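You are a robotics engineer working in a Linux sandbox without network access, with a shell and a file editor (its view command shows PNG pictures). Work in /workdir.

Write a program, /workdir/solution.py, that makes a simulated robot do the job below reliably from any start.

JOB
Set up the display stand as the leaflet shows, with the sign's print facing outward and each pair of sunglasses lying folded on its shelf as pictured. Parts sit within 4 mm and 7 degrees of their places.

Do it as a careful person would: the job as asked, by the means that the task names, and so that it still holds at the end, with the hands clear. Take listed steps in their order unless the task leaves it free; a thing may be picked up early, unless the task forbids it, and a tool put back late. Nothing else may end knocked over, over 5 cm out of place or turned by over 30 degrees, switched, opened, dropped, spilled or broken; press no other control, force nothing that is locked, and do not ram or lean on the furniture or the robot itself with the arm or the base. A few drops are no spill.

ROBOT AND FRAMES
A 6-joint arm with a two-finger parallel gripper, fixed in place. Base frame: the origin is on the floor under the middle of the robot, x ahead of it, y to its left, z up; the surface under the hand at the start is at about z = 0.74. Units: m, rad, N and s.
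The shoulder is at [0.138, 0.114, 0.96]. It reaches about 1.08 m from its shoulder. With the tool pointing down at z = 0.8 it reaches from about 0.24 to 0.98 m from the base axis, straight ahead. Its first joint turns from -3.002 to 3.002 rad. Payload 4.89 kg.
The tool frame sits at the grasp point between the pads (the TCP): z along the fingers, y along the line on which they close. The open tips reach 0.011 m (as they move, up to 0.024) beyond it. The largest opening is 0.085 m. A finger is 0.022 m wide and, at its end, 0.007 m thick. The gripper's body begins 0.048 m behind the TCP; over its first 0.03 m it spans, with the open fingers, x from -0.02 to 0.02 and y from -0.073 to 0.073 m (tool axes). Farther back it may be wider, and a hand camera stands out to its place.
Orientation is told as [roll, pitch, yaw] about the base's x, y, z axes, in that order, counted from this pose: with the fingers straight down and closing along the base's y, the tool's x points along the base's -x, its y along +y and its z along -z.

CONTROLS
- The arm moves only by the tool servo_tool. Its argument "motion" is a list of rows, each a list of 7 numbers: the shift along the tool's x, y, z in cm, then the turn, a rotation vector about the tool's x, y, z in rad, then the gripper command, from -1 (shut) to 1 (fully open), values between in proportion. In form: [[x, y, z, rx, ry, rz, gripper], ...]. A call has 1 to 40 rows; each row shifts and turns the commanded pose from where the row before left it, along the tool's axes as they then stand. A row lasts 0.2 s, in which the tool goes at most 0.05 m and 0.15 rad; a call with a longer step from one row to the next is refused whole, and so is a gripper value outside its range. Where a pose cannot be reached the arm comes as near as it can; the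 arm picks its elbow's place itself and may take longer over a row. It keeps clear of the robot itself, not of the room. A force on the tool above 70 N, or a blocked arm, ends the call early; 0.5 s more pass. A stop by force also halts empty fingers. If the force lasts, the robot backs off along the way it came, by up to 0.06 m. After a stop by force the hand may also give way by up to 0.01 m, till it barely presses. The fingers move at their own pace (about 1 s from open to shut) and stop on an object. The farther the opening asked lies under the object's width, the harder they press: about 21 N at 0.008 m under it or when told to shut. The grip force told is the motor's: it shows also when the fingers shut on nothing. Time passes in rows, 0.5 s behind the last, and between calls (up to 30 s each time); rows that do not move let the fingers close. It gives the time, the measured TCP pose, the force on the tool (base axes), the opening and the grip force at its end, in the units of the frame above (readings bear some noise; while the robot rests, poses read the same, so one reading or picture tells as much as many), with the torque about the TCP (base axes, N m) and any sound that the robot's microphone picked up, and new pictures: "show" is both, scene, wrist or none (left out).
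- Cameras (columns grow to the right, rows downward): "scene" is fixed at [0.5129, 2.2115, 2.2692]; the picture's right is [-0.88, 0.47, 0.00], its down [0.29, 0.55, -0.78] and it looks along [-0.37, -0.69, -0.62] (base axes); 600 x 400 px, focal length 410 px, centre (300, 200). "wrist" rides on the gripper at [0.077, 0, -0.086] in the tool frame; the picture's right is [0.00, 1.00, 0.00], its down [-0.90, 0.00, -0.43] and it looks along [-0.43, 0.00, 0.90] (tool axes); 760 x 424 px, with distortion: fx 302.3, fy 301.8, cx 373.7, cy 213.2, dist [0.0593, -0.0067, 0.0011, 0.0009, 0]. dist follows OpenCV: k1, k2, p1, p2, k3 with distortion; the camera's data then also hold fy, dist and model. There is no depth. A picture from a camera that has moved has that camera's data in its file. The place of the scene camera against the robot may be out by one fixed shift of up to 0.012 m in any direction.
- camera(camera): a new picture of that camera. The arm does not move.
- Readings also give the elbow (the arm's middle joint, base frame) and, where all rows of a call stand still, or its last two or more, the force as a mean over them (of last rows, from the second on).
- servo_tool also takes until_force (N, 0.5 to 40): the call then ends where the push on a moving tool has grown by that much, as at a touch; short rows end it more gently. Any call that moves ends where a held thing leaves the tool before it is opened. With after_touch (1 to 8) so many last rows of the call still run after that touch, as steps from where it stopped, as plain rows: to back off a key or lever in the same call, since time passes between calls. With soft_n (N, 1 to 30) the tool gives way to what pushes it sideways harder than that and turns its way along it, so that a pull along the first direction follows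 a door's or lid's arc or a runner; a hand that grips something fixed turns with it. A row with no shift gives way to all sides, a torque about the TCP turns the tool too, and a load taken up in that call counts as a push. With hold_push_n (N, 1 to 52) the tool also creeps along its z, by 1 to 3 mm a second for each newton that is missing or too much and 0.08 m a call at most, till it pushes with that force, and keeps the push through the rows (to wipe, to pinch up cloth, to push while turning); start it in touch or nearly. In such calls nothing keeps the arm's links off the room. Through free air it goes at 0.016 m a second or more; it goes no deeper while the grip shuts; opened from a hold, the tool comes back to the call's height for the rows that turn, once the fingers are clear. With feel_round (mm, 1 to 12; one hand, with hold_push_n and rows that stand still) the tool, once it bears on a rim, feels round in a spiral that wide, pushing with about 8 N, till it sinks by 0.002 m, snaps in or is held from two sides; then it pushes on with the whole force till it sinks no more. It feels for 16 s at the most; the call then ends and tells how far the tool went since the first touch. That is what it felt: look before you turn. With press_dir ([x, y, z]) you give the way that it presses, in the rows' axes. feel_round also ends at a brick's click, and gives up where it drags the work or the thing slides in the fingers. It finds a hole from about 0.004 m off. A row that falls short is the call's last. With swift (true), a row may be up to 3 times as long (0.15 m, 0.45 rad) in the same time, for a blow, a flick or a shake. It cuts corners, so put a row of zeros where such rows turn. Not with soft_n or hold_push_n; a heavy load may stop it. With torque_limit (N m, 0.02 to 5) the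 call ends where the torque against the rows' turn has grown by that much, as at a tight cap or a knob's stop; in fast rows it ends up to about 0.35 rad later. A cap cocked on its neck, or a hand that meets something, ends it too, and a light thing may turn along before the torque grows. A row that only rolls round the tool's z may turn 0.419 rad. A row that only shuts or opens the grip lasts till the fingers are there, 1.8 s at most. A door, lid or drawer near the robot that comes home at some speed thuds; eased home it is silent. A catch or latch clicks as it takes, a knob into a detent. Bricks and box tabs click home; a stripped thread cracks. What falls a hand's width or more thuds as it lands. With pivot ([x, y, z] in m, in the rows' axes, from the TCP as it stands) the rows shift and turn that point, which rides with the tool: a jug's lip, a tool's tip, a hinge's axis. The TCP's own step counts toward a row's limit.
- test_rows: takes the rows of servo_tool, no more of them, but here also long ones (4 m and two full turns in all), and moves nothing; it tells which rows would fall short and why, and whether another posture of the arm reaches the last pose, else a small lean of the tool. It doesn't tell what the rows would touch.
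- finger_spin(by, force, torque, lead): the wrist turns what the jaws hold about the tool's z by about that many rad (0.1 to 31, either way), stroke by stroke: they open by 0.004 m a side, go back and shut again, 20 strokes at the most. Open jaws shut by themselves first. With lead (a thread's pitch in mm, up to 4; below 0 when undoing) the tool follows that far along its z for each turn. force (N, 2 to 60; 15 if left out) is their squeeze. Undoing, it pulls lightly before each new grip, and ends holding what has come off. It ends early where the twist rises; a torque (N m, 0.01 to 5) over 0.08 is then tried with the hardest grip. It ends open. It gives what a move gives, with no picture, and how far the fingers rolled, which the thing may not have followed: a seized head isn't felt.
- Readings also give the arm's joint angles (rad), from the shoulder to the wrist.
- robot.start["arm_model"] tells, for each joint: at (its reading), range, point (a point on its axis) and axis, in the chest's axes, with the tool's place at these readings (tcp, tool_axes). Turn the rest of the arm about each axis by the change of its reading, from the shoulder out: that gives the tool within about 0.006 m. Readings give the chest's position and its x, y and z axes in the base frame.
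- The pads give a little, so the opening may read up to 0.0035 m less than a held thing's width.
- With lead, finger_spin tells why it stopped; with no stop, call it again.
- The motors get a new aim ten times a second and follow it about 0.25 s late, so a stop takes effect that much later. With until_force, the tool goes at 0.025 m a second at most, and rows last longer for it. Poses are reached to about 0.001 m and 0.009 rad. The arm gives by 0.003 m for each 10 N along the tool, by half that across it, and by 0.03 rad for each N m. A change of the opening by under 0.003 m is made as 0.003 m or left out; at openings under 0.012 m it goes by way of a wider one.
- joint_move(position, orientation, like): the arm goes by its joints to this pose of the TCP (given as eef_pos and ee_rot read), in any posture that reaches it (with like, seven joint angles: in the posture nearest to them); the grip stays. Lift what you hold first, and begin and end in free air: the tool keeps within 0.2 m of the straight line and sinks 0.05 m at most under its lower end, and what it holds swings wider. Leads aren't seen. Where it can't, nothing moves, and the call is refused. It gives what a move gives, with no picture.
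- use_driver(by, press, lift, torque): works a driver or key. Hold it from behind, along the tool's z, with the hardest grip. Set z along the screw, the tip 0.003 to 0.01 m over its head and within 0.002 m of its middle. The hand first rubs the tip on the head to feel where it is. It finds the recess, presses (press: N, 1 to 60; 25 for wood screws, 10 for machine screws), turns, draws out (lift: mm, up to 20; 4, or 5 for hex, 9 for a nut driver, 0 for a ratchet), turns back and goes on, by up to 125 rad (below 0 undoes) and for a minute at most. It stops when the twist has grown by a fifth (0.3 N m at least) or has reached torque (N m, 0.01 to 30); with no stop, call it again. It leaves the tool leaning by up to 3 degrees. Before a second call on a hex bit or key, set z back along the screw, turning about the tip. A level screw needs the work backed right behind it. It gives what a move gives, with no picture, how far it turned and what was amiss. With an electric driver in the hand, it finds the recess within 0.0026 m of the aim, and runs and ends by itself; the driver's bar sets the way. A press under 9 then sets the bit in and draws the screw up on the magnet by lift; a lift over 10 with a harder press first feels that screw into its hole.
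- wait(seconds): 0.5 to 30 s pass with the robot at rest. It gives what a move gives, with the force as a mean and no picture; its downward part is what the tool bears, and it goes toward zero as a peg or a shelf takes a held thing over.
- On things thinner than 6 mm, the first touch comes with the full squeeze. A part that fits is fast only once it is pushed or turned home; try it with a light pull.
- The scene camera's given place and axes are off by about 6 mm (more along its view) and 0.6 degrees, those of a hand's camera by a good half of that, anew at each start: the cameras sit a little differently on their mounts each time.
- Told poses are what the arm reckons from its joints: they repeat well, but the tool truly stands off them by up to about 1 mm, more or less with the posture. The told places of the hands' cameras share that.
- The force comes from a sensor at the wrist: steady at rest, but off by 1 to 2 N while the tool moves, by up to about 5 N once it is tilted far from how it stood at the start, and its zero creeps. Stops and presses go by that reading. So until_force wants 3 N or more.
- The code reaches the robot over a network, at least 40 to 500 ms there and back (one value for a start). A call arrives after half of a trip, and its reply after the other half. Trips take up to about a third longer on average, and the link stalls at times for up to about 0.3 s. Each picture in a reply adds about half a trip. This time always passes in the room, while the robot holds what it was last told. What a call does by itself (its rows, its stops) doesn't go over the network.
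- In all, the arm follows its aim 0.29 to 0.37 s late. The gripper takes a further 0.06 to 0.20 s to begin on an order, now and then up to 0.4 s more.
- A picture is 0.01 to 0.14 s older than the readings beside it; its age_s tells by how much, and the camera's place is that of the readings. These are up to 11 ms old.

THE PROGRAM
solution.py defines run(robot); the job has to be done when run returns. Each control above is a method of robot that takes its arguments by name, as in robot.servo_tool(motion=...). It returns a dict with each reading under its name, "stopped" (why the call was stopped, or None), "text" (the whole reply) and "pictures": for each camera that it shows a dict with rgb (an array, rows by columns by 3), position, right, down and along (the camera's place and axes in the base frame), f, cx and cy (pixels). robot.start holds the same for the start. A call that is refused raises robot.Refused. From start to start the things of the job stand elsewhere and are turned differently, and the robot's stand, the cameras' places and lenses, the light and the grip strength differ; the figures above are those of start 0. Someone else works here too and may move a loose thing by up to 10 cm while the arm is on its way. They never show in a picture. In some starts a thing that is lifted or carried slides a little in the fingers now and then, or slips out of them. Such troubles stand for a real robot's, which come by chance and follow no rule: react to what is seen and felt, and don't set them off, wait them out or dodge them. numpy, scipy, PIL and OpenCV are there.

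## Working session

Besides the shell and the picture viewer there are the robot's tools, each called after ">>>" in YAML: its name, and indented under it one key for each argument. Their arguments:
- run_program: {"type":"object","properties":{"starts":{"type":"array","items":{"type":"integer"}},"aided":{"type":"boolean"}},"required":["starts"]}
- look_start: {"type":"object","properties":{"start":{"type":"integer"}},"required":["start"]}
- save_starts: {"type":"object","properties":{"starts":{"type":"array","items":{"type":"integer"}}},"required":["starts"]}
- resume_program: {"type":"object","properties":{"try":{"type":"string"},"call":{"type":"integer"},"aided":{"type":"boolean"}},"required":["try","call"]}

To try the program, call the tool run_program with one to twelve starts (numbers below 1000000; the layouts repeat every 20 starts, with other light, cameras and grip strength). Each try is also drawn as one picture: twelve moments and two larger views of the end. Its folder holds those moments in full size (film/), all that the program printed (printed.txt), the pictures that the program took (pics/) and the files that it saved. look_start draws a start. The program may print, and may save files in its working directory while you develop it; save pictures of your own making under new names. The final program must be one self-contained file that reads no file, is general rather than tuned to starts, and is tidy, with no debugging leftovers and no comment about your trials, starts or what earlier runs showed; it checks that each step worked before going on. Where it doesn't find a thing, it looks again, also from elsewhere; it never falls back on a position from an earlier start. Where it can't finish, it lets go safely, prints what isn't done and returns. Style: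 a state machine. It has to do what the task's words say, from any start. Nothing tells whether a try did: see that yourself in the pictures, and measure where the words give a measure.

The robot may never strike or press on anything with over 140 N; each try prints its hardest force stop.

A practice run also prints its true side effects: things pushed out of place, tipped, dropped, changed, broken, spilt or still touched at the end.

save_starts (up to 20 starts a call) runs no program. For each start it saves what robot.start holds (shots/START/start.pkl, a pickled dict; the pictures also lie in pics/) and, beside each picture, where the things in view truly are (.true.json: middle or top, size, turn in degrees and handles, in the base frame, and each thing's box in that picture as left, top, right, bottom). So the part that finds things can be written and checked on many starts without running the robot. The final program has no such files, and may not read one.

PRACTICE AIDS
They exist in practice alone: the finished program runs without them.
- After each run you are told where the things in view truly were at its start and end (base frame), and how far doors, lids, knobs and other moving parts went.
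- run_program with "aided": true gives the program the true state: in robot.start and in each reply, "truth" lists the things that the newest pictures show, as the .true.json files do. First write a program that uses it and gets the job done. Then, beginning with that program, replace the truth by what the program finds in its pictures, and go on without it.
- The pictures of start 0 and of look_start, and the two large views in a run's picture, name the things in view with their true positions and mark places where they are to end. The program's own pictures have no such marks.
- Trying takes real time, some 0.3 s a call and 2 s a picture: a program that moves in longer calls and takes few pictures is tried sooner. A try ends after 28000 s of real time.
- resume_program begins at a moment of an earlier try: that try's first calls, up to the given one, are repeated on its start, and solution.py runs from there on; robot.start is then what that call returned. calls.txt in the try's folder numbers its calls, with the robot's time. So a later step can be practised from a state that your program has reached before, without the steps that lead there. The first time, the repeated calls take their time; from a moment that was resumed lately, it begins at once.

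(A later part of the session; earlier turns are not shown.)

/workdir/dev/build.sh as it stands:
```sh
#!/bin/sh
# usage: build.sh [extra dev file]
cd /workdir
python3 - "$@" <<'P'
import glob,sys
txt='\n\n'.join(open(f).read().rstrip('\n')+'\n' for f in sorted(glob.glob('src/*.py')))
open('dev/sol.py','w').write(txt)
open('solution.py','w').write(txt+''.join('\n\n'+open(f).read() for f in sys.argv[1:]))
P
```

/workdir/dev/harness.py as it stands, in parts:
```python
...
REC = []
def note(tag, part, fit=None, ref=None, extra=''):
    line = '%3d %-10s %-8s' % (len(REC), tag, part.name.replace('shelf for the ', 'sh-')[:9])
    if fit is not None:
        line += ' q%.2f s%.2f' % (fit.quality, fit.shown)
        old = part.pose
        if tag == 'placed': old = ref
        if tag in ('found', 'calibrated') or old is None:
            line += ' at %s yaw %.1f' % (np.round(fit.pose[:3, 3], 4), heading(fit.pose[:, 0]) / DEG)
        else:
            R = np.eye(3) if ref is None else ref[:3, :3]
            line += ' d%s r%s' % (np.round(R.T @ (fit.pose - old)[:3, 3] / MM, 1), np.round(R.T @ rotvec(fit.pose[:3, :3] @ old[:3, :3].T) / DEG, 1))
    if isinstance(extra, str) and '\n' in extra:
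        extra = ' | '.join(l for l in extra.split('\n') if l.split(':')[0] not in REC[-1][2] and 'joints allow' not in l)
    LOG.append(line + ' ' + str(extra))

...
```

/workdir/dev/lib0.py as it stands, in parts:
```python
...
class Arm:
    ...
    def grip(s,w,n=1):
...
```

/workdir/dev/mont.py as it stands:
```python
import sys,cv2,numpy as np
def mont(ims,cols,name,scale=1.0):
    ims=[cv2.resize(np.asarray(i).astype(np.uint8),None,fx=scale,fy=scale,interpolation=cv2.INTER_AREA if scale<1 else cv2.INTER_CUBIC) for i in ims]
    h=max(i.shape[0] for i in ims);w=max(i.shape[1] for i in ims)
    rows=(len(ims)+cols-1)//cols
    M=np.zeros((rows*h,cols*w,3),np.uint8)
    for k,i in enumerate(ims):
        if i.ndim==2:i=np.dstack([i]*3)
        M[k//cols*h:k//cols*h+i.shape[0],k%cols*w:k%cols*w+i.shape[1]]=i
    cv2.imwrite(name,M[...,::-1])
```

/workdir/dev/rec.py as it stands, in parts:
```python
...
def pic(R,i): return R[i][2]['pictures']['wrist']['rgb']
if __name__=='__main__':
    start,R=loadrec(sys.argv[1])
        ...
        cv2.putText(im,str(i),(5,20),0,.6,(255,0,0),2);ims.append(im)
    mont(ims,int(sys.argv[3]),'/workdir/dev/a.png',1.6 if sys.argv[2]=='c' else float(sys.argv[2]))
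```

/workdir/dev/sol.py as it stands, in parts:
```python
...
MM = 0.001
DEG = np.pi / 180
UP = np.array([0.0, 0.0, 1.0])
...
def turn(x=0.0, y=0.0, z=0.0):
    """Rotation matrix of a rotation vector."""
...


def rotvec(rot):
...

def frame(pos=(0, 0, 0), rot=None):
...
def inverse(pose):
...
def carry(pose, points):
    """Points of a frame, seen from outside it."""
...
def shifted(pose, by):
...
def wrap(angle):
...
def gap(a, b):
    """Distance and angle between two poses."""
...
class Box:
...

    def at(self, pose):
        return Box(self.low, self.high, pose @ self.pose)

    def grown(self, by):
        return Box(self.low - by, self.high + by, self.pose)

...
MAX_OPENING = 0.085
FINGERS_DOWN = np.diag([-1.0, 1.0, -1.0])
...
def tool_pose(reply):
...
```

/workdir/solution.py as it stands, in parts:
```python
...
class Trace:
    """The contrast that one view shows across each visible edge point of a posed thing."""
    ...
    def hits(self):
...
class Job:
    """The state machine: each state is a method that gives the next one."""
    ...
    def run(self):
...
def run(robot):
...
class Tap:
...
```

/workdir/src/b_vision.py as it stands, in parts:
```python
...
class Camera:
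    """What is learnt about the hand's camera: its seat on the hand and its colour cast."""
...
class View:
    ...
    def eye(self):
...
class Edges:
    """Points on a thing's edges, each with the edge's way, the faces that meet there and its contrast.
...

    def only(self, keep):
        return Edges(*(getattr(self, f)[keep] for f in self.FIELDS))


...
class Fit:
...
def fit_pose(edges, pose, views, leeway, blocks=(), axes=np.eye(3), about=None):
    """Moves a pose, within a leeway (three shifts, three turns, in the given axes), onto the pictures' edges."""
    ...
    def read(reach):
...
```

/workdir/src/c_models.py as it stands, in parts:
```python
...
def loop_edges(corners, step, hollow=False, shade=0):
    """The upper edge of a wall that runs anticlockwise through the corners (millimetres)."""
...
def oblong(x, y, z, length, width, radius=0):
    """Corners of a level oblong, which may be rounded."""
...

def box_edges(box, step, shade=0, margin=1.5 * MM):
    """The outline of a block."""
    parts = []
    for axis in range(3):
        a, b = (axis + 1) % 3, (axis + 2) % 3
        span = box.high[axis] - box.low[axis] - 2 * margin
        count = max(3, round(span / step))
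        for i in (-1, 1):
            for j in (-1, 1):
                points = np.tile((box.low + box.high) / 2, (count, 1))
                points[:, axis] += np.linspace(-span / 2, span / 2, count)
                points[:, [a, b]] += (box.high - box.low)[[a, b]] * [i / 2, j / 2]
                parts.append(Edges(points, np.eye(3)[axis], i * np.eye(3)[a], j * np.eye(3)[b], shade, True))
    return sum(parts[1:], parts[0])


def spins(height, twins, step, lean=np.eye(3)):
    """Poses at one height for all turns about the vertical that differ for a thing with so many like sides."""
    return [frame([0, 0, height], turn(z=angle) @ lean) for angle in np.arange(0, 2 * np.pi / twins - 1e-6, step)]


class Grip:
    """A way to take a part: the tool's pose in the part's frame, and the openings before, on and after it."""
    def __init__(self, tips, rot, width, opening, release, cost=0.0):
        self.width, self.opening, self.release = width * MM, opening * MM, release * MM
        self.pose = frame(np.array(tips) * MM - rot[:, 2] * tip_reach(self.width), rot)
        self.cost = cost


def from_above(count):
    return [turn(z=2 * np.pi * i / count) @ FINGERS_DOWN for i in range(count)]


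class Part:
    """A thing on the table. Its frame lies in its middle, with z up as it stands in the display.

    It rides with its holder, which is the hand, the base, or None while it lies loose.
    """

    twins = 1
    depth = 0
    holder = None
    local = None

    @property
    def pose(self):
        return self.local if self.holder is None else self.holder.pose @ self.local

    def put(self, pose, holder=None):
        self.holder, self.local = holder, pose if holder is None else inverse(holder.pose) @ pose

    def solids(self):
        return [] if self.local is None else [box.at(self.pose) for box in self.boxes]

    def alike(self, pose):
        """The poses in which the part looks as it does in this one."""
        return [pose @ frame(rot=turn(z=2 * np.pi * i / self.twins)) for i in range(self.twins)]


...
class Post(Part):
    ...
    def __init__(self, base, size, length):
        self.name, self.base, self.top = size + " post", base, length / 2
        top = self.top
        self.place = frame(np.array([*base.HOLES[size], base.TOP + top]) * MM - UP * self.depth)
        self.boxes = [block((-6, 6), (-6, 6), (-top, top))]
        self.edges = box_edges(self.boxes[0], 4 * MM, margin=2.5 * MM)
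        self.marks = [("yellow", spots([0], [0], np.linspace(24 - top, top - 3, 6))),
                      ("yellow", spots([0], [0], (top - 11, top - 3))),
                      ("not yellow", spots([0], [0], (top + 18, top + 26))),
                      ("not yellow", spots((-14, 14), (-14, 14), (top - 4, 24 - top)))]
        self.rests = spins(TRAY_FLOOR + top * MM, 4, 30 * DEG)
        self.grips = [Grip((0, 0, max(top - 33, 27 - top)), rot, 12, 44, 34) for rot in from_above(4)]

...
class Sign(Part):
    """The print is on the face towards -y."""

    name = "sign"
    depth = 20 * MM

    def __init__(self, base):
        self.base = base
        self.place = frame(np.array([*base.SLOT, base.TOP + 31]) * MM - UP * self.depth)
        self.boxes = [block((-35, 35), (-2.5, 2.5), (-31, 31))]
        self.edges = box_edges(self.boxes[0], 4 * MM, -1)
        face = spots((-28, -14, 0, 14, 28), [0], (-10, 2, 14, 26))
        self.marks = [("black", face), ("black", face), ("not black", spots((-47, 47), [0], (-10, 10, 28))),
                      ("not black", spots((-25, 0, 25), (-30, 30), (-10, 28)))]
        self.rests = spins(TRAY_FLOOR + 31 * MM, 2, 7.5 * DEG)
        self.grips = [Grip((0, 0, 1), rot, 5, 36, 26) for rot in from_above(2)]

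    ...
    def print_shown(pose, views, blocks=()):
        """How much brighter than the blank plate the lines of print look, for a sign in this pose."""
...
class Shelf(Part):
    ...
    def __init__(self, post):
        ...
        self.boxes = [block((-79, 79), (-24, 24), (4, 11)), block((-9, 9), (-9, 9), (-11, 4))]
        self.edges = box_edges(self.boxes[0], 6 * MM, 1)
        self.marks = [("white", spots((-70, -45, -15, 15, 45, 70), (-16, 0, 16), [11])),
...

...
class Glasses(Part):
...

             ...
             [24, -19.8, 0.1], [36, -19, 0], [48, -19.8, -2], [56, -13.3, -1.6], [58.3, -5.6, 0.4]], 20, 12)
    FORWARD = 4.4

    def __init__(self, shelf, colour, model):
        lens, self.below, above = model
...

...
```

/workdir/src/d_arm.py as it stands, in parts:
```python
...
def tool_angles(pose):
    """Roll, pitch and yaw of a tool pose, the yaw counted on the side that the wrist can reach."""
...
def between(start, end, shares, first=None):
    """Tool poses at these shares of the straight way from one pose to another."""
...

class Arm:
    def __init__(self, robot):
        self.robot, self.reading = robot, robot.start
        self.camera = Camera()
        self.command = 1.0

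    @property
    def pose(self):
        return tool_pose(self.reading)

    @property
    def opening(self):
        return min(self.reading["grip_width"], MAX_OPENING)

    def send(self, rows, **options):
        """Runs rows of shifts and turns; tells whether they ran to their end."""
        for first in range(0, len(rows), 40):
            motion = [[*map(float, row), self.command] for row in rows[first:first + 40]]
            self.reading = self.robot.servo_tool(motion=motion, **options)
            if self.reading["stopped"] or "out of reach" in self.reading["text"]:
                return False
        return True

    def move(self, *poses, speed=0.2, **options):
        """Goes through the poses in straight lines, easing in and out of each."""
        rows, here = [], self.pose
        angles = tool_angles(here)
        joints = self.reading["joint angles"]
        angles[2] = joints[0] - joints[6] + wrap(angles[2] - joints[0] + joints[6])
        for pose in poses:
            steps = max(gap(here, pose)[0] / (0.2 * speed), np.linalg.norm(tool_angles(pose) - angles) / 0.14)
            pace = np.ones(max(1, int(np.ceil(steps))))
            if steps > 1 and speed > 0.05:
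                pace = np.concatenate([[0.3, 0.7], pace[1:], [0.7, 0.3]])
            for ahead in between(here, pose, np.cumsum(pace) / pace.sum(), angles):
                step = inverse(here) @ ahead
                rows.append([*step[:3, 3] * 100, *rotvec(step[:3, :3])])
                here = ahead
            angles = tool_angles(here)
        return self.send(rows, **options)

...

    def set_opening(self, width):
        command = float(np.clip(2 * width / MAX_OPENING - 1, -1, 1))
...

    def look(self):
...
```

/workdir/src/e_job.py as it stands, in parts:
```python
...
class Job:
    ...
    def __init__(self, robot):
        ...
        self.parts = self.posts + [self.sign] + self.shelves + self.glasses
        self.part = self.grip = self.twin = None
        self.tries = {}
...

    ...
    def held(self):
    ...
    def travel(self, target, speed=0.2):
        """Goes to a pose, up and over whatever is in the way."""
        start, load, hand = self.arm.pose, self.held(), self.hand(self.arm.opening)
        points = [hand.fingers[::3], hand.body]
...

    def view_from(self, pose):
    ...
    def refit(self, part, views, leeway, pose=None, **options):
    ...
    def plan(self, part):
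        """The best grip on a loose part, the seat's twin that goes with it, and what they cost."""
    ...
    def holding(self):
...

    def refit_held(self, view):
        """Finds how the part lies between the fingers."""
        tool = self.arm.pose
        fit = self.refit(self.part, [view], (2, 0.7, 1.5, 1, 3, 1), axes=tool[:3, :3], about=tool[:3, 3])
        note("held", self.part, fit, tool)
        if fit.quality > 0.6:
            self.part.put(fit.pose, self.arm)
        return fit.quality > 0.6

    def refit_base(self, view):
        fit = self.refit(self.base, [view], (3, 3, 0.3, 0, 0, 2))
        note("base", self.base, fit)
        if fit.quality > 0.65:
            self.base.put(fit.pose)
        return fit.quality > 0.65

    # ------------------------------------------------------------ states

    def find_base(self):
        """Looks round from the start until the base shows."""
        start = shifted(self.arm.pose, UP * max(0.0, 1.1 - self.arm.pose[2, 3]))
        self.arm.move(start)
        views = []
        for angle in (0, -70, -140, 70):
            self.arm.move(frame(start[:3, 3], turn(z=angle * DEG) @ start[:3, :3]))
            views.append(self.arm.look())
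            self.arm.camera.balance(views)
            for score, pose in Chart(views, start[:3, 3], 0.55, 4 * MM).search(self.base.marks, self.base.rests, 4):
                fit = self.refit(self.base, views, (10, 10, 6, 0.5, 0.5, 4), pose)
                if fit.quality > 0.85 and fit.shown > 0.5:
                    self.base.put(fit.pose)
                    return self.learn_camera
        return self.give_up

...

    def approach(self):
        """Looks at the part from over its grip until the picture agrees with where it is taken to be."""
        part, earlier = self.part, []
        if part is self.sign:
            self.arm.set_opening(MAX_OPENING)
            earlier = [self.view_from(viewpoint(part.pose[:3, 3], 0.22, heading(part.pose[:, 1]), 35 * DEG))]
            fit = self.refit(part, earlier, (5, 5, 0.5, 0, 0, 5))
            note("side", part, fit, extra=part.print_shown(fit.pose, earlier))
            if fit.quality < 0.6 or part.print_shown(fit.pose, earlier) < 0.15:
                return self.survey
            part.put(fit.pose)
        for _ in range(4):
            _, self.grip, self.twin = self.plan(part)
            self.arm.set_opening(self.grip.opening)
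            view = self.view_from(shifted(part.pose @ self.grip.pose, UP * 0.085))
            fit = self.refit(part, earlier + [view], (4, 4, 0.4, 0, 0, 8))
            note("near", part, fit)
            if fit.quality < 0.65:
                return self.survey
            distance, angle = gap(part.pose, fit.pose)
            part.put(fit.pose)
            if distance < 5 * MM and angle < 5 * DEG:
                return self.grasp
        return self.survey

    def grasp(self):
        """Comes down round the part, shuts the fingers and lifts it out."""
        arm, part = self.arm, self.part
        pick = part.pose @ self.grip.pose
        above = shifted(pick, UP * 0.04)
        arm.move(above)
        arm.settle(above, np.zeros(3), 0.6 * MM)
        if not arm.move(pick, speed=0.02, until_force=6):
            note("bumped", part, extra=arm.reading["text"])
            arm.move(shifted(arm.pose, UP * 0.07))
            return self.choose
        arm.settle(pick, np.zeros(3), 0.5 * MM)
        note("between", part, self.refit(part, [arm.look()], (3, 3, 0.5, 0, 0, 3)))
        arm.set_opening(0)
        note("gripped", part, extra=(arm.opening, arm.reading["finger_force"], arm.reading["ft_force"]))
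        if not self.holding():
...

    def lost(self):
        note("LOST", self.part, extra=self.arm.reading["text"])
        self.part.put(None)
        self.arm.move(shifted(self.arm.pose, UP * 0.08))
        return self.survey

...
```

```bash
cd /workdir
python3 - <<'E'
import re
def sub(p,a,b,cnt=1):
    s=open(p).read(); assert a in s,(p,a); open(p,'w').write(s.replace(a,b))
def cut(p,a,b,new):
    s=open(p).read(); i=s.index(a); j=s.index(b,i); open(p,'w').write(s[:i]+new+s[j:])
V,M,A,J='src/b_vision.py','src/c_models.py','src/d_arm.py','src/e_job.py'
sub(V,'''    def only(self, keep):''','''    def at(self, pose):
        turned = (vectors @ pose[:3, :3].T for vectors in (self.ways, self.faces, self.others))
        return Edges(carry(pose, self.points), *turned, self.shades, self.outline)

    def only(self, keep):''')
cut(M,'def box_edges','def spins','''def box_edges(box, counts, shade=0, bevel=0.0):
    """The outline of a block, with so many points on each edge along x, y and z; its upright ends may be bevelled."""
    parts, size = [], box.high - box.low
    for axis, count in enumerate(counts):
        a, b = (axis + 1) % 3, (axis + 2) % 3
        for i in (-1, 1):
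            for j in (-1, 1):
                points = np.tile((box.low + box.high) / 2, (count, 1))
                points[:, axis] += np.linspace(-1, 1, count) * max(size[axis] / 2 - 2 * MM, 0.5 * MM)
                points[:, [a, b]] += (size[[a, b]] - bevel * (axis != 2)) * [i / 2, j / 2]
                parts.append(Edges(points, np.eye(3)[axis], i * np.eye(3)[a], j * np.eye(3)[b], shade, True))
    return sum(parts[1:], parts[0])


''')
sub(M,"self.edges = box_edges(self.boxes[0], 4 * MM, margin=2.5 * MM)","""self.edges = box_edges(self.boxes[0], (5, 5, 8 + length // 20), bevel=0.6 * MM)
        self.edges += loop_edges(oblong(0, 0, top - 0.3, 11.4, 11.4), 4 * MM)""")
sub(M,"box_edges(self.boxes[0], 4 * MM, -1)","box_edges(self.boxes[0], (14, 2, 14), -1)")
sub(M,"box_edges(self.boxes[0], 6 * MM, 1)","box_edges(self.boxes[0], (18, 12, 1), 1)")
sub(M,"self.grips = [Grip((0, 0, 1), rot, 5, 36, 26) for rot in from_above(2)]",
"""self.grips = [Grip((0, 0, 1), turn(z=side * np.pi / 2) @ FINGERS_DOWN, 70, 85, 82, cost)
                      for side, cost in ((1, 0), (-1, 1))]""")
sub(M,"""    It rides with its holder, which is the hand, the base, or None while it lies loose.
    \"\"\"

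    twins = 1
    depth = 0
""","""    It rides with its holder, which is the hand, the base, or None while it lies loose. Twins counts the turns about
    z that leave it the same, depth is how far it sinks into its seat, and slack is how far it may lie from where
    it is expected once the fingers have shut (millimetres and degrees, in the tool's axes).
    \"\"\"

    twins = 1
    depth = 0
    slack = (0.6, 0.5, 0.6, 0.5, 0.6, 0.6)
""")
sub(M,"""    FORWARD = 4.4
""","""    FORWARD = 4.4
    slack = (1.5, 1.5, 1.5, 3, 3, 2)
""")
sub(M,"""    name = "sign"
    depth = 20 * MM
""","""    name = "sign"
    depth = 20 * MM
    slack = (0.8, 0.5, 0.6, 0.5, 1, 1.5)
""")
cut(A,'class Arm:','    def set_opening','''class Arm:
    """Moves the tool. Rows add up on the commanded pose, which the rounded readings only scatter about."""

    def __init__(self, robot):
        self.robot, self.reading = robot, robot.start
        self.camera = Camera()
        self.command = 1.0
        self.aim, self.samples = self.pose, 1

    @property
    def pose(self):
        return tool_pose(self.reading)

    @property
    def opening(self):
        return min(self.reading["grip_width"], MAX_OPENING)

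    def send(self, rows, **options):
        """Runs rows of shifts (m) and turns; tells whether they ran to their end."""
        for first in range(0, len(rows), 40):
            some = np.array(rows[first:first + 40], float)
            motion = [[*(row[:3] * 100).tolist(), *row[3:].tolist(), self.command] for row in some]
            self.reading = self.robot.servo_tool(motion=motion, **options)
            for row in some:
                self.aim = self.aim @ frame(row[:3], turn(*row[3:]))
            done = not self.reading["stopped"] and "out of reach" not in self.reading["text"]
            distance, angle = gap(self.aim, self.pose)
            if not done or distance > 3 * MM or angle > 1.2 * DEG:
                self.aim, self.samples = self.pose, 1
            elif some.any():
                self.samples = min(self.samples + 1, 4)
                off = inverse(self.aim) @ self.pose
                self.aim = self.aim @ frame(off[:3, 3] / self.samples, turn(*rotvec(off[:3, :3]) / self.samples))
            if not done:
                return False
        return True

    def move(self, *poses, speed=0.2, **options):
        """Goes through the poses in straight lines, easing in and out of each."""
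        rows, here = [], self.aim
        angles = tool_angles(here)
        joints = self.reading["joint angles"]
        angles[2] = joints[0] - joints[6] + wrap(angles[2] - joints[0] + joints[6])
        for pose in poses:
            steps = max(gap(here, pose)[0] / (0.2 * speed), np.linalg.norm(tool_angles(pose) - angles) / 0.14)
            pace = np.ones(max(1, int(np.ceil(steps))))
            if steps > 1 and speed > 0.05:
                pace = np.concatenate([[0.3, 0.7], pace[1:], [0.7, 0.3]])
            for ahead in between(here, pose, np.cumsum(pace) / pace.sum(), angles):
                step = inverse(here) @ ahead
                rows.append([*step[:3, 3], *rotvec(step[:3, :3])])
                here = ahead
            angles = tool_angles(here)
        return self.send(rows, **options)

    def rise(self, height, speed=0.1, **options):
        return self.move(shifted(self.aim, UP * height), speed=speed, **options)

''')
cut(J,'    def refit_held','    # ------------------------------------------------------------ states','''    def refit_held(self, view):
        """Finds how the part lies between the fingers; it is taken to have slid only where the picture says so."""
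        part, tool = self.part, self.arm.pose
        options = {"axes": tool[:3, :3], "about": carry(tool, UP * 5 * MM)}
        fit = self.refit(part, [view], part.slack, tool @ self.hold, **options)
        note("held", part, fit, tool, old=tool @ self.hold)
        if fit.quality < 0.85:
            starts = [tool @ frame([0, 0, drop * MM], turn(y=pitch * DEG)) @ self.hold
                      for drop in (0, 10) for pitch in (0, -10, 10, -20, 20)]
            leeway = np.maximum(part.slack, (3, 0, 5, 0, 6, 0))
            slid = max((self.refit(part, [view], leeway, pose, **options) for pose in starts), key=lambda f: f.quality)
            note("  wide", part, slid, tool, old=tool @ self.hold)
            if slid.quality > max(fit.quality + 0.12, 0.7):
                fit, self.hold = slid, inverse(tool) @ slid.pose
        if fit.quality > 0.5:
            part.put(fit.pose, self.arm)
        return fit.quality > 0.5

    def refit_stand(self, views, pose=None, leeway=(3, 3, 0.3, 0, 0, 2)):
        """Fits the base together with what is mounted on it."""
        base, load = self.base, self.held()
        pose = base.pose if pose is None else pose
        mounted = [part for part in self.parts if part.holder is base]
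        edges = sum((part.edges.at(part.local) for part in mounted if part not in self.glasses), base.edges)
        blocks = [box.at(pose @ part.local).grown(-0.7 * MM) for part in mounted for box in part.boxes]
        blocks += [base.boxes[0].at(pose).grown(-0.7 * MM)] + [box.grown(2 * MM) for box in (load.solids() if load else ())]
        fit = fit_pose(edges, pose, views, np.array(leeway) * np.repeat([MM, DEG], 3), blocks)
        note("stand", base, fit)
        if fit.quality > 0.65:
            base.put(fit.pose)
        return fit.quality > 0.65

''')
cut(J,'    def approach','    def lost','''    def approach(self):
        """Looks at the part from over its grip until the picture agrees with where it is taken to be."""
        part = self.part
        for _ in range(4):
            _, self.grip, self.twin = self.plan(part)
            self.arm.set_opening(self.grip.opening)
            self.view = self.view_from(shifted(part.pose @ self.grip.pose, UP * 0.085))
            fit = self.refit(part, [self.view], (4, 4, 0.5, 0, 0, 8))
            note("near", part, fit, extra=part.print_shown(fit.pose, [self.view]) if part is self.sign else "")
            if fit.quality < 0.65:
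                return self.survey
            distance, angle = gap(part.pose, fit.pose)
            part.put(fit.pose)
            if distance < 5 * MM and angle < 5 * DEG:
                return self.grasp
        return self.survey

    def grasp(self):
        """Comes down round the part, shuts the fingers and lifts it out."""
        arm, part = self.arm, self.part
        pick = part.pose @ self.grip.pose
        if not arm.move(shifted(pick, UP * 0.05), pick, speed=0.025, until_force=6):
            note("bumped", part, extra=arm.reading["text"])
            arm.rise(0.07)
            return self.choose
        view = arm.look()
        fit = self.refit(part, [self.view, view], (2, 2, 1.5, 0, 0, 3))
        note("between", part, fit)
        if fit.quality < 0.65:
            arm.rise(0.07)
            return self.choose
        part.put(fit.pose)
        if gap(pick, part.pose @ self.grip.pose)[0] > 0.7 * MM or gap(pick, part.pose @ self.grip.pose)[1] > DEG:
            arm.move(part.pose @ self.grip.pose, speed=0.02)
        arm.set_opening(0)
        note("gripped", part, extra=(arm.opening, arm.reading["finger_force"], arm.reading["ft_force"]))
        if not self.holding():
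            arm.set_opening(self.grip.opening)
            arm.rise(0.07)
            return self.choose
        self.hold = self.grip.squared(inverse(arm.pose) @ part.pose)
        part.put(arm.pose @ self.hold, arm)
        arm.rise(0.034, speed=0.04)
        if not self.holding():
            return self.lost
        self.refit_held(arm.look())
        return self.bring

    def bring(self):
        """Carries the part over its seat and lines it up there."""
        arm, part = self.arm, self.part
        self.travel(shifted(self.goal(), UP * (part.depth + 0.025)) @ inverse(part.local), speed=0.15)
        if not self.holding():
            return self.lost
        view = arm.look()
        if not (self.refit_held(view) and self.refit_stand([view])):
            return self.give_up
        return self.insert

    def insert(self):
        """Lowers the part into its seat by feel."""
        arm, part = self.arm, self.part
        home = self.goal() @ inverse(part.local)
        foot = carry(part.local, UP * min(box.low[2] for box in part.boxes))
        arm.move(shifted(home, UP * (part.depth + 5 * MM)), speed=0.025, until_force=6)
        note("lined", part, extra=((carry(arm.pose, foot) - carry(home, foot)) / MM).round(1))
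        for _ in range(3):
            arm.move(shifted(home, -UP * 6 * MM), speed=0.008, until_force=4 if part in self.glasses else 7)
            if not self.holding():
                return self.lost
            short = arm.pose[2, 3] - home[2, 3]
            note("down", part, extra=(round(short / MM, 1), arm.reading["ft_force"], bool(arm.reading["stopped"])))
            if short < 2.5 * MM:
                return self.release
            if part.depth and short > part.depth - 5 * MM:
                arm.send([np.zeros(6)] * 4, hold_push_n=10, feel_round=3)
                note("felt", part, extra=(arm.reading.get("the tool went since the first touch"), bool(arm.reading["stopped"])))
                home[:2, 3] = arm.pose[:2, 3]
        return self.release

    def release(self):
        """Lets go, draws back and looks at how the part sits."""
        arm, part = self.arm, self.part
        part.put(part.pose, self.base)
        arm.set_opening(self.grip.release)
        arm.rise(0.085)
        view = arm.look()
        self.refit_stand([view])
        goal = self.goal()
        if isinstance(part, Post):
            fit = self.refit(part, [view], (0.3, 0.3, 0.5, 1.5, 1.5, 2), goal,
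                             about=carry(goal, UP * (10 - part.top) * MM))
        else:
            fit = self.refit(part, [view], (2, 2, 0.7, 1.5, 1.5, 2), goal)
        note("placed", part, fit, goal, old=goal)
        if fit.quality < 0.6:
            return self.give_up
        part.put(fit.pose, self.base)
        return self.choose

''')
sub(J,"self.part = self.grip = self.twin = None","self.part = self.grip = self.twin = self.hold = self.view = None")
sub(J,"start, load, hand = self.arm.pose,","start, load, hand = self.arm.aim,")
sub(J,"self.arm.move(shifted(self.arm.pose, UP * 0.08))","self.arm.rise(0.08)")
sub(M,'''        self.cost = cost
''','''        self.cost = cost

    def squared(self, hold):
        """A part's pose in the tool's frame after the pads have centred it and turned it flat against them."""
        pitch = rotvec(hold[:3, :3] @ self.pose[:3, :3])[1]
        rot = turn(y=pitch) @ self.pose[:3, :3].T
        return frame(carry(hold, self.pose[:3, 3]) * [1, 0, 1] - rot @ self.pose[:3, 3], rot)
''')
sub('dev/harness.py',"ref=None, extra=''):","ref=None, extra='', old=None):")
sub('dev/harness.py',"""        old = part.pose
        if tag == 'placed': old = ref
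""","""        old = part.pose if old is None else old
""")
E
dev/build.sh dev/harness.py
```

```text
(no output)
```

>>> run_program:
  starts: [1,8]

```text
start 1: the program ran to its end; ended at 445 s after 181 calls; force stops 0; side effects: show pink is still touched; picture: runs/011_start1/film.png
truly, at the start (base frame, m): walnut display base middle [0.521, -0.223, 0.754], turned 126.0 degrees; short brass post middle [0.734, 0.069, 0.77], turned -134.0 degrees; white display shelf middle [0.647, -0.02, 0.756], turned -134.0 degrees; yellow sunglasses middle [0.363, -0.536, 0.763], turned -145.0 degrees; medium brass post middle [0.794, 0.011, 0.787], turned -134.0 degrees; white display shelf middle [0.707, -0.078, 0.756], turned -134.0 degrees; teal sunglasses middle [0.317, -0.469, 0.765], turned -145.0 degrees; tall brass post middle [0.853, -0.046, 0.805], turned -134.0 degrees; white display shelf middle [0.766, -0.136, 0.756], turned -134.0 degrees; pink sunglasses middle [0.268, -0.4, 0.763], turned -145.0 degrees; black name sign middle [0.216, -0.538, 0.776], turned 125.0 degrees; post tray middle [0.727, -0.057, 0.751], turned -134.0 degrees; display leaflet middle [0.693, -0.513, 0.873], turned -137.0 degrees
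truly, at the end (base frame, m): walnut display base middle [0.52, -0.225, 0.754], turned 125.0 degrees; white display shelf middle [0.593, -0.242, 0.794], turned 125.0 degrees; yellow sunglasses middle [0.597, -0.239, 0.82], turned 125.0 degrees; white display shelf middle [0.484, -0.182, 0.829], turned 126.0 degrees; teal sunglasses middle [0.487, -0.183, 0.857], turned 128.0 degrees; white display shelf middle [0.504, -0.304, 0.864], turned 125.0 degrees; pink sunglasses middle [0.509, -0.3, 1.04], turned 126.0 degrees; black name sign middle [0.532, -0.135, 0.779], turned 126.0 degrees; pink sunglasses inner arm middle [0.502, -0.308, 1.03], turned to 0.1 degrees (shut 0.0, open 86.0); yellow sunglasses inner arm middle [0.59, -0.248, 0.809], turned to -0.0 degrees (shut 0.0, open 86.0); yellow sunglasses outer arm middle [0.587, -0.242, 0.805], turned to 0.7 degrees (shut 0.0, open 86.0); display leaflet middle [0.693, -0.513, 0.873], turned -137.0 degrees; sample tray middle [0.292, -0.486, 0.749], turned -145.0 degrees
truly, parts that move: yellow sunglasses outer arm turns from 0 (shut) to 86 (open) degrees: 0.7 at the start, 0.6 to 0.7 on the way, 0.7 at the end; teal sunglasses inner arm turns from 0 (shut) to 86 (open) degrees: -0 at the start, -0 to 0.2 on the way, -0 at the end; pink sunglasses inner arm turns from 0 (shut) to 86 (open) degrees: -0 at the start, -0 to 0.1 on the way, 0.1 at the end; pink sunglasses outer arm turns from 0 (shut) to 86 (open) degrees: 0.7 at the start, 0.7 to 0.7 on the way, 0.7 at the end; teal sunglasses outer arm turns from 0 (shut) to 86 (open) degrees: -0 at the start, -0 to 0.2 on the way, -0 at the end; brown sample box right lid wing turns from 90 (shut) to 0 (open) degrees: 0 at the start, 0 to 0 on the way, 0 at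 the end; brown sample box lid turns from 90 (shut) to 0 (open) degrees: 0 at the start, 0 to 0 on the way, 0 at the end; brown sample box back wall turns from 90 (shut) to 0 (open) degrees: -0 at the start, -0 to -0 on the way, -0 at the end
Not done: pink sunglasses

start 8: the program ran to its end; ended at 443 s after 182 calls; force stops 0; side effects: none; picture: runs/011_start8/film.png
truly, at the start (base frame, m): walnut display base middle [0.425, -0.319, 0.754], turned 52.0 degrees; white display shelf middle [0.58, -0.095, 0.756], turned -140.0 degrees; yellow sunglasses middle [0.298, -0.594, 0.763], turned -134.0 degrees; medium brass post middle [0.729, -0.077, 0.787], turned -140.0 degrees; white display shelf middle [0.595, -0.175, 0.756], turned -134.0 degrees; teal sunglasses middle [0.24, -0.537, 0.765], turned -134.0 degrees; tall brass post middle [0.783, -0.14, 0.805], turned -140.0 degrees; white display shelf middle [0.688, -0.221, 0.756], turned -140.0 degrees; pink sunglasses middle [0.18, -0.478, 0.763], turned -134.0 degrees; black name sign middle [0.154, -0.624, 0.776], turned 136.0 degrees; pink sunglasses inner arm middle [0.189, -0.483, 0.752], turned to -0.0 degrees (shut 0.0, open 86.0); teal sunglasses inner arm middle [0.252, -0.538, 0.752], turned to -0.0 degrees (shut 0.0, open 86.0); teal sunglasses outer arm middle [0.241, -0.549, 0.748], turned to -0.0 degrees (shut 0.0, open 86.0); sample tray middle [0.219, -0.558, 0.749], turned -134.0 degrees; yellow sunglasses inner arm middle [0.308, -0.599, 0.752], turned to -0.0 degrees (shut 0.0, open 86.0); yellow sunglasses outer arm middle [0.303, -0.603, 0.748], turned to 0.7 degrees (shut 0.0, open 86.0)
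truly, at the end (base frame, m): walnut display base middle [0.425, -0.321, 0.754], turned 52.0 degrees; white display shelf middle [0.345, -0.329, 0.864], turned 52.0 degrees; yellow sunglasses middle [0.432, -0.399, 0.82], turned 52.0 degrees; white display shelf middle [0.456, -0.275, 0.829], turned 52.0 degrees; teal sunglasses middle [0.46, -0.279, 0.857], turned 51.0 degrees; tall brass post middle [0.344, -0.329, 0.808], turned -128.0 degrees; white display shelf middle [0.429, -0.396, 0.794], turned 52.0 degrees; pink sunglasses middle [0.349, -0.334, 0.89], turned 52.0 degrees; black name sign middle [0.514, -0.308, 0.779], turned 52.0 degrees; pink sunglasses inner arm middle [0.338, -0.33, 0.879], turned to -0.0 degrees (shut 0.0, open 86.0); teal sunglasses inner arm middle [0.448, -0.278, 0.844], turned to -0.0 degrees (shut 0.0, open 86.0); teal sunglasses outer arm middle [0.458, -0.266, 0.84], turned to -0.0 degrees (shut 0.0, open 86.0); yellow sunglasses inner arm middle [0.422, -0.396, 0.809], turned to -0.0 degrees (shut 0.0, open 86.0); yellow sunglasses outer arm middle [0.426, -0.391, 0.805], turned to 0.7 degrees (shut 0.0, open 86.0); sample tray middle [0.219, -0.559, 0.749], turned -134.0 degrees; display leaflet middle [0.636, -0.593, 0.873], turned -133.0 degrees
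truly, parts that move: pink sunglasses inner arm turns from 0 (shut) to 86 (open) degrees: -0 at the start, -0 to 0.1 on the way, -0 at the end; teal sunglasses inner arm turns from 0 (shut) to 86 (open) degrees: -0 at the start, -0 to -0 on the way, -0 at the end; teal sunglasses outer arm turns from 0 (shut) to 86 (open) degrees: -0 at the start, -0 to -0 on the way, -0 at the end; yellow sunglasses inner arm turns from 0 (shut) to 86 (open) degrees: -0 at the start, -0 to -0 on the way, -0 at the end; yellow sunglasses outer arm turns from 0 (shut) to 86 (open) degrees: 0.7 at the start, 0.1 to 1.1 on the way, 0.7 at the end; brown sample box right lid wing turns from 90 (shut) to 0 (open) degrees: 0 at the start, 0 to 0 on the way, 0 at the end; brown sample box lid turns from 90 (shut) to 0 (open) degrees: 0 at the start, 0 to 0 on the way, 0 at the end; brown sample box right side turns from 90 (shut) to 0 (open) degrees: 0 at the start, 0 to 0 on the way, 0 at the end
```

```bash
cd /workdir && grep -v -e found -e gripped runs/011_start1/log.txt | cut -c1-130 | sed 's/np.float64//'; grep -e felt -e down -e wide -e '!!' -e bump runs/011_start8/log.txt | cut -c1-130| sed 's/np.float64//'
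```

```text
 27 calibrated base     q0.92 s1.00 at [ 0.5205 -0.2222  0.7535] yaw 126.0 
 30 near       short pos q0.92 s0.71 d[ 0.1 -0.   0.3] r[0.  0.  0.4] 
 32 between    short pos q0.91 s0.71 d[ 0.  -0.  -1.1] r[0.  0.  0.4] 
 36 held       short pos q0.84 s0.37 d[-0.5 -0.   0. ] r[ 0.  -0.5 -0.1] 
 36   wide     short pos q0.86 s0.40 d[-1.4 -0.1  4.4] r[ 0.  11.5  0. ] 
 38 held       short pos q0.95 s0.37 d[ 0.  -0.   0.1] r[ 0.1 -0.5  0. ] 
 38 stand      base     q1.00 s0.40 d[-0.2 -0.3 -0.2] r[0. 0. 0.] 
 39 lined      short pos [ 0.1  0.1 25.1]
 40 down       short pos ((17.5), [-0.4, -0.1, -0.3], True)
 41 felt       short pos ([-0.001, -0.0031, -0.0002], False)
 42 down       short pos ((0.3), [1.8, -0.5, 0.5], True)
 45 stand      base     q0.66 s0.54 d[-1.2 -1.9  0. ] r[ 0.   0.  -0.6] 
 45 placed     short pos q0.90 s0.75 d[-0.2  0.4 -0. ] r[-0.9 -0.3  1.8] 
 48 near       medium po q0.96 s0.80 d[-0.4  0.7  0.3] r[0.  0.  1.5] 
 50 between    medium po q0.92 s0.80 d[-0.2  0.   0. ] r[0.  0.  0.4] 
 53 held       medium po q1.00 s0.38 d[-0.3  0.1 -0. ] r[-0.3 -0.6  0. ] 
 55 held       medium po q1.00 s0.38 d[-0.4  0.1  0.1] r[-0.1 -0.6  0. ] 
 55 stand      base     q0.96 s0.40 d[ 0.2 -0.2 -0.1] r[0. 0. 0.] 
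 56 lined      medium po [-0.2  0.4 25.7]
 57 down       medium po ((0.8), [-0.9, -0.6, 0.0], True)
 60 stand      base     q0.93 s0.53 d[ 0.1  0.2 -0.1] r[ 0.   0.  -0.1] 
 60 placed     medium po q1.00 s0.80 d[-0.2  0.5 -0. ] r[-0.6 -0.3 -2. ] 
 63 near       tall post q0.96 s0.82 d[-0.4  0.4  0.2] r[ 0.   0.  -1.2] 
 65 between    tall post q0.96 s0.82 d[-0.   0.  -0.2] r[ 0.   0.  -0.3] 
 68 held       tall post q1.00 s0.45 d[-0.4 -0.1 -0.2] r[ 0.3 -0.4  0. ] 
 70 held       tall post q0.96 s0.45 d[-0.6 -0.  -0. ] r[ 0.2 -0.4  0. ] 
 70 stand      base     q1.00 s0.42 d[-0.1  0.  -0.5] r[0.  0.  0.1] 
 71 lined      tall post [-0.6  0.1 26.2]
 72 down       tall post ((1.2), [-0.8, -0.3, 0.7], True)
 75 stand      base     q1.00 s0.56 d[ 0.2  0.1 -0.2] r[ 0.   0.  -0.2] 
 75 placed     tall post q1.00 s0.82 d[-0.1  0.1  0. ] r[-0.   0.3  0.4] 
 78 near       sign     q1.00 s0.57 d[-0.6  0.4  0.1] r[0.  0.  0.3] 0.85047925
 80 between    sign     q1.00 s0.57 d[ 0.5 -0.1  0.7] r[0.  0.  0.1] 
 84 held       sign     q0.90 s0.67 d[-0.2  0.2  0.5] r[0.2 0.5 0.5] 
 86 held       sign     q1.00 s0.67 d[ 0.1  0.  -0.4] r[ 0.  -1.1  0. ] 
 86 stand      base     q0.84 s0.47 d[ 0.6 -0.2  0.4] r[0.  0.  0.5] 
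 87 lined      sign     [-0.8 -0.4 24.4]
 88 down       sign     ((1.0), [-0.5, -0.3, 1.3], True)
 91 stand      base     q0.86 s0.56 d[-0.5  0.2 -0. ] r[ 0.   0.  -0.2] 
 91 placed     sign     q0.81 s0.60 d[ 0.2 -0.   0.3] r[-0.5 -0.1 -0.4] 
 94 near       sh-short  q1.00 s1.00 d[ 0.2 -0.3 -0.9] r[0. 0. 0.] 
 96 between    sh-short  q0.99 s1.00 d[-0.1 -0.  -0.8] r[0. 0. 0.] 
100 held       sh-short  q0.86 s0.47 d[0.2 0.3 0.4] r[-0.2 -1.1 -0.4] 
102 held       sh-short  q1.00 s0.48 d[ 0.4  0.2 -0.2] r[-0.  -0.2 -0.2] 
102 stand      base     q0.91 s0.16 d[-0.2 -0.   0.2] r[ 0.  0. -0.] 
103 lined      sh-short  [-0.1  0.3 18.8]
104 down       sh-short  ((0.0), [-0.8, -0.5, 0.7], True)
107 stand      base     q0.90 s0.40 d[-0.3 -0.2  0. ] r[ 0.   0.  -0.1] 
107 placed     sh-short  q1.00 s1.00 d[0.4 0.4 0.1] r[-0.1 -0.1 -0. ] 
110 near       sh-medium q1.00 s1.00 d[-0.2 -0.2 -0.9] r[0.  0.  0.3] 
112 between    sh-medium q1.00 s1.00 d[-0.3 -0.2 -0.6] r[ 0.  0. -0.] 
115 held       sh-medium q0.97 s0.57 d[0.3 0.3 0.9] r[-0.2  0.2 -0.2] 
117 held       sh-medium q1.00 s0.48 d[ 0.3  0.3 -0.1] r[ 0.  -0.  -0.1] 
117 stand      base     q0.96 s0.17 d[0.7 0.6 0.3] r[0.  0.  0.2] 
118 lined      sh-medium [ 0.4 -0.6 18.9]
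119 down       sh-medium ((-0.5), [-0.8, -0.7, 0.9], True)
122 stand      base     q0.86 s0.49 d[-0.3 -0.4  0. ] r[ 0.   0.  -0.1] 
122 placed     sh-medium q0.98 s1.00 d[ 0.8  0.1 -0.3] r[ 0.3 -0.2  0.3] 
125 near       sh-tall p q1.00 s1.00 d[-1.  -0.1 -0.3] r[0.  0.  0.5] 
127 between    sh-tall p q0.88 s1.00 d[-0.3 -0.4 -0.7] r[0. 0. 0.] 
131 held       sh-tall p q1.00 s0.48 d[-0.   0.2  0.4] r[-0.   0.1 -0.1] 
133 held       sh-tall p q0.93 s0.48 d[-0.1  0.2 -0. ] r[ 0.1 -0.3 -0.1] 
133 stand      base     q0.84 s0.17 d[-0.3 -0.  -0.2] r[ 0.   0.  -0.1] 
134 lined      sh-tall p [-0.2  0.6 18.9]
135 down       sh-tall p ((-0.4), [-0.6, -0.7, 0.8], True)
138 stand      base     q0.89 s0.31 d[ 0.1 -0.1  0.1] r[0.  0.  0.2] 
138 placed     sh-tall p q1.00 s1.00 d[-0.6 -0.2 -0.4] r[-0.2 -0.1 -0.1] 
141 near       yellow su q0.97 s1.00 d[-0.5 -0.2 -0.1] r[0.  0.  0.2] 
143 between    yellow su q0.81 s1.00 d[-0.3 -0.1 -0.8] r[ 0.   0.  -0.1] 
147 held       yellow su q1.00 s0.75 d[ 0.6 -0.3 -0.8] r[ 1.  -1.9 -0.5] 
149 held       yellow su q0.83 s0.75 d[ 0.3 -0.2 -0.1] r[-0.7 -0.6 -0.5] 
149   wide     yellow su q1.00 s0.75 d[ 0.6 -0.4 -1. ] r[ 0.8 -1.2 -0.4] 
149 stand      base     q0.86 s0.13 d[ 0.   0.3 -0.2] r[ 0.   0.  -0.3] 
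150 lined      yellow su [-0.1 -0.2  5.5]
151 down       yellow su ((-0.0), [-0.7, -0.8, 0.8], True)
154 stand      base     q0.96 s0.23 d[-0.2 -0.4  0.5] r[0. 0. 0.] 
154 placed     yellow su q1.00 s1.00 d[ 0.1 -0.5  0. ] r[ 0.   0.6 -0.2] 
157 near       teal sung q0.91 s1.00 d[-0.8 -0.9  0.7] r[0.  0.  0.3] 
159 between    teal sung q0.78 s1.00 d[-0.4 -0.2  0.2] r[ 0.   0.  -0.1] 
162 held       teal sung q0.74 s0.59 d[ 0.3 -1.4  1. ] r[-0.1  1.  -1.2] 
162   wide     teal sung q0.81 s0.50 d[-3.9  3.1  1. ] r[-2.2 -6.9 -4.7] 
164 held       teal sung q0.76 s0.53 d[ 1.2  0.5 -0.5] r[0.8 1.  1.7] 
164   wide     teal sung q0.83 s0.56 d[ 1.2 -0.6 -0.9] r[2.5 1.1 0.2] 
164 stand      base     q1.00 s0.13 d[ 0.1  0.2 -0.3] r[0.  0.  0.1] 
165 lined      teal sung [-0.8  0.4  5.6]
166 down       teal sung ((1.5), [-0.7, -0.5, 0.3], True)
169 stand      base     q0.96 s0.29 d[ 0.6 -0.4  0.1] r[ 0.   0.  -0.1] 
169 placed     teal sung q0.88 s1.00 d[-2.4  1.5 -0.6] r[1.8 0.4 2.5] 
172 near       pink sung q0.97 s1.00 d[-0.4 -0.1  0.1] r[ 0.   0.  -0.1] 
174 between    pink sung q0.79 s1.00 d[-0.1 -0.  -1. ] r[0. 0. 0.] 
178 held       pink sung q1.00 s0.75 d[ 0.5  0.1 -0.8] r[ 0.8 -2.   0. ] 
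180 held       pink sung q0.92 s0.75 d[ 0.2  0.3 -0.2] r[-1.2 -0.9  0. ] 
180 stand      base     q0.00 s0.00 d[0. 0. 0.] r[0. 0. 0.] 
 40 down       short pos ((17.9), [-0.1, 0.5, 0.6], True)
 41 felt       short pos ([-0.0018, -0.003, -0.0001], False)
 42 down       short pos ((-0.4), [2.4, -0.2, 0.5], True)
 57 down       medium po ((0.9), [0.3, 0.4, 0.6], True)
 73 down       tall post ((0.5), [-0.1, 0.3, 1.1], True)
 88 down       sign     ((0.5), [0.1, 0.8, 1.0], True)
103 down       sh-short  ((0.5), [0.3, 0.2, 1.1], True)
116   wide     sh-medium q0.90 s0.48 d[ 0.2 -0.  -0.9] r[-0.1 -0.1 -0.3] 
118 down       sh-medium ((0.2), [0.0, 0.2, 0.8], True)
133 down       sh-tall p ((-0.3), [0.3, 0.4, 0.9], True)
148 down       yellow su ((-2.7), [0.4, 0.1, 1.3], True)
163 down       teal sung ((-0.4), [0.3, 0.8, 0.3], True)
178 down       pink sung ((0.5), [0.3, 0.4, 1.0], True)
```

View /workdir/runs/011_start8/film.png

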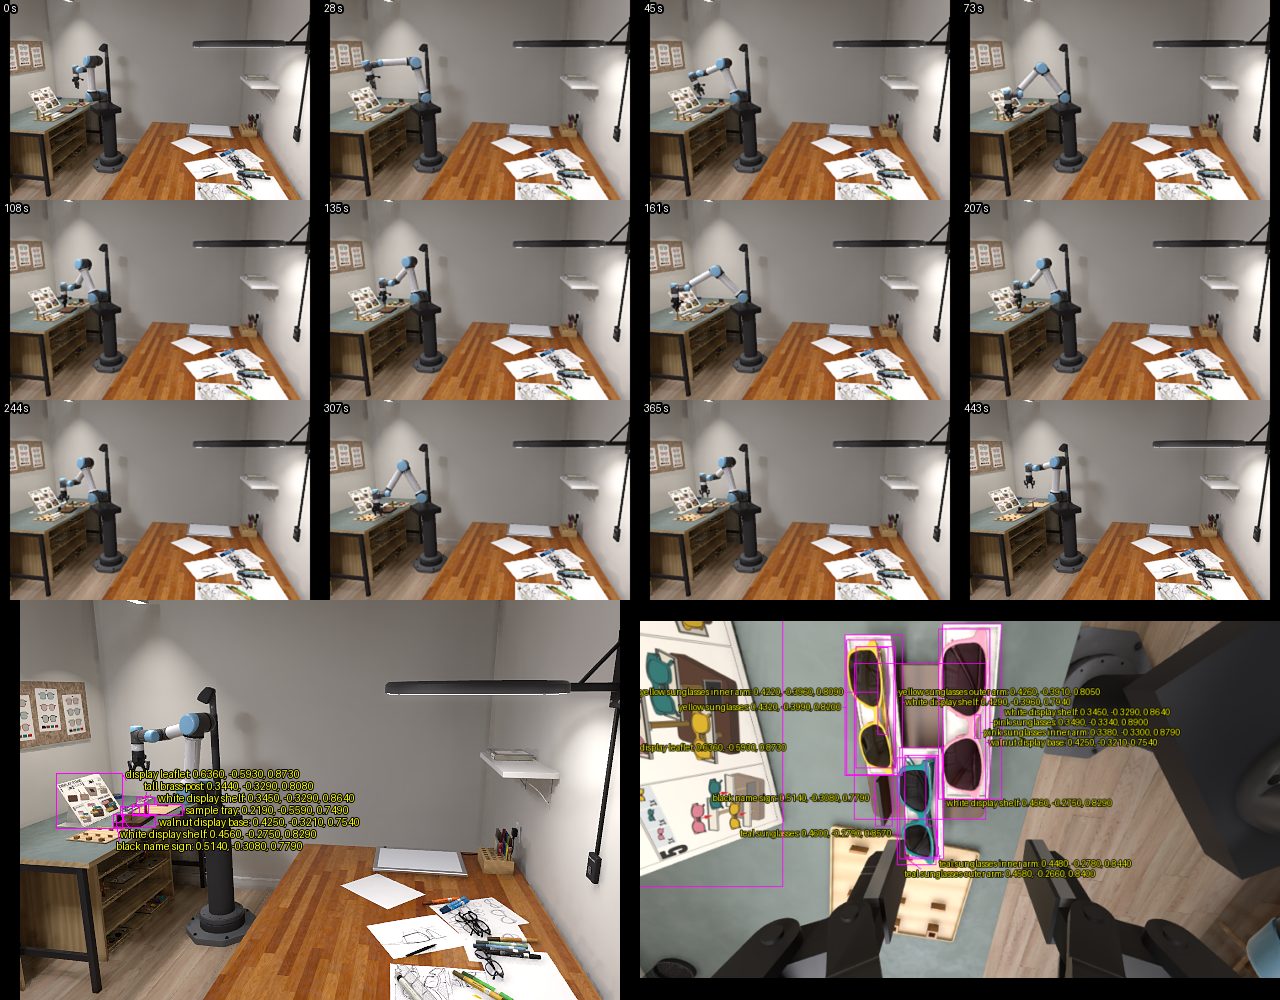

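```bash
cd /workdir && cat > dev/replay.py <<'E'
"""replay.py RUN [call:tag ...]  - replays the recorded replies through the run's own solution (or the current with CUR=1), draws fits"""
import sys,os,pickle,importlib.util,numpy as np,cv2
from mont import mont
class Fake:
    class Refused(Exception): pass
    def __init__(s,start,REC): s.start,s.REC,s.i=start,REC,0
    def __getattr__(s,name):
        def call(**kw):
            if s.i>=len(s.REC): raise StopIteration
            n,k,r=s.REC[s.i]
            if n!=name or ('show' in k)!=('show' in kw): print('DIVERGED at',s.i+1);raise StopIteration
            s.i+=1;return r
        return call
def replay(run,cur=False,upto=10**9):
    path='/workdir/solution.py' if cur else f'/workdir/runs/{run}/solution.py'
    sp=importlib.util.spec_from_file_location('S',path);S=importlib.util.module_from_spec(sp);sp.loader.exec_module(S)
    start,REC=pickle.load(open(f'/workdir/runs/{run}/rec.pkl','rb'))[:2]
    np.set_printoptions(suppress=True)
    fits={};cap=[]
    fp,nt=S.fit_pose,S.note
    def fit_pose(edges,pose,views,leeway,blocks=(),**kw):
        f=fp(edges,pose,views,leeway,blocks,**kw);f.args=(edges,pose,views,leeway,blocks,kw);return f
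    def note(tag,part,fit=None,*a,**kw):
        nt(tag,part,fit,*a,**kw)
        if fit is not None and hasattr(fit,'args'): cap.append((len(S.REC),tag.strip(),part,fit))
    S.fit_pose,S.note=fit_pose,note
    job=S.Job(S.Tap(Fake(start,REC[:upto])))
    try: job.run()
    except StopIteration: pass
    S.fit_pose=fp
    return S,job,cap
def overlay(S,edges,pose,v,blocks,scale=2,img=None):
    if img is None: img=cv2.resize(v.img,None,fx=scale,fy=scale,interpolation=cv2.INTER_CUBIC).clip(0,255).astype(np.uint8)
    t=S.Trace(v,edges,pose,blocks,5)
    if t.count:
        for p,h in zip(t.pixels,t.hits()):
            cv2.circle(img,tuple(np.rint(((p+.5)*scale-.5)*8).astype(int).tolist()),12,(0,255,0) if h else (255,0,0),-1,cv2.LINE_AA,3)
    return img
if __name__=='__main__':
    want=[a.split(':') for a in sys.argv[2:]]
    S,job,cap=replay(sys.argv[1],os.environ.get('CUR'),max([int(w[0]) for w in want]) if want else 10**9)
    if not want: print('\n'.join(S.LOG))
    ims=[];sc=float(os.environ.get('SC',1.25))
    for n,tag in want:
        for c in cap:
            if c[0]==int(n) and c[1]==tag:
                e,p,views,l,b,kw=c[3].args
                im=overlay(S,e,c[3].pose,views[-1],b,sc)
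                if os.environ.get('CROP'): im=im[:,int(220*sc):int(540*sc)].copy()
                cv2.putText(im,f'{n} {tag} q{c[3].quality:.2f}',(5,20),0,.6,(255,0,0),2);ims.append(im)
    if ims: mont(ims,int(os.environ.get('COLS',2)),'/workdir/dev/a.png')
E
python3 dev/replay.py 011_start1 159:between 162:held 164:held 169:placed 180:stand 45:stand
```

```text
Not done: pink sunglasses
```

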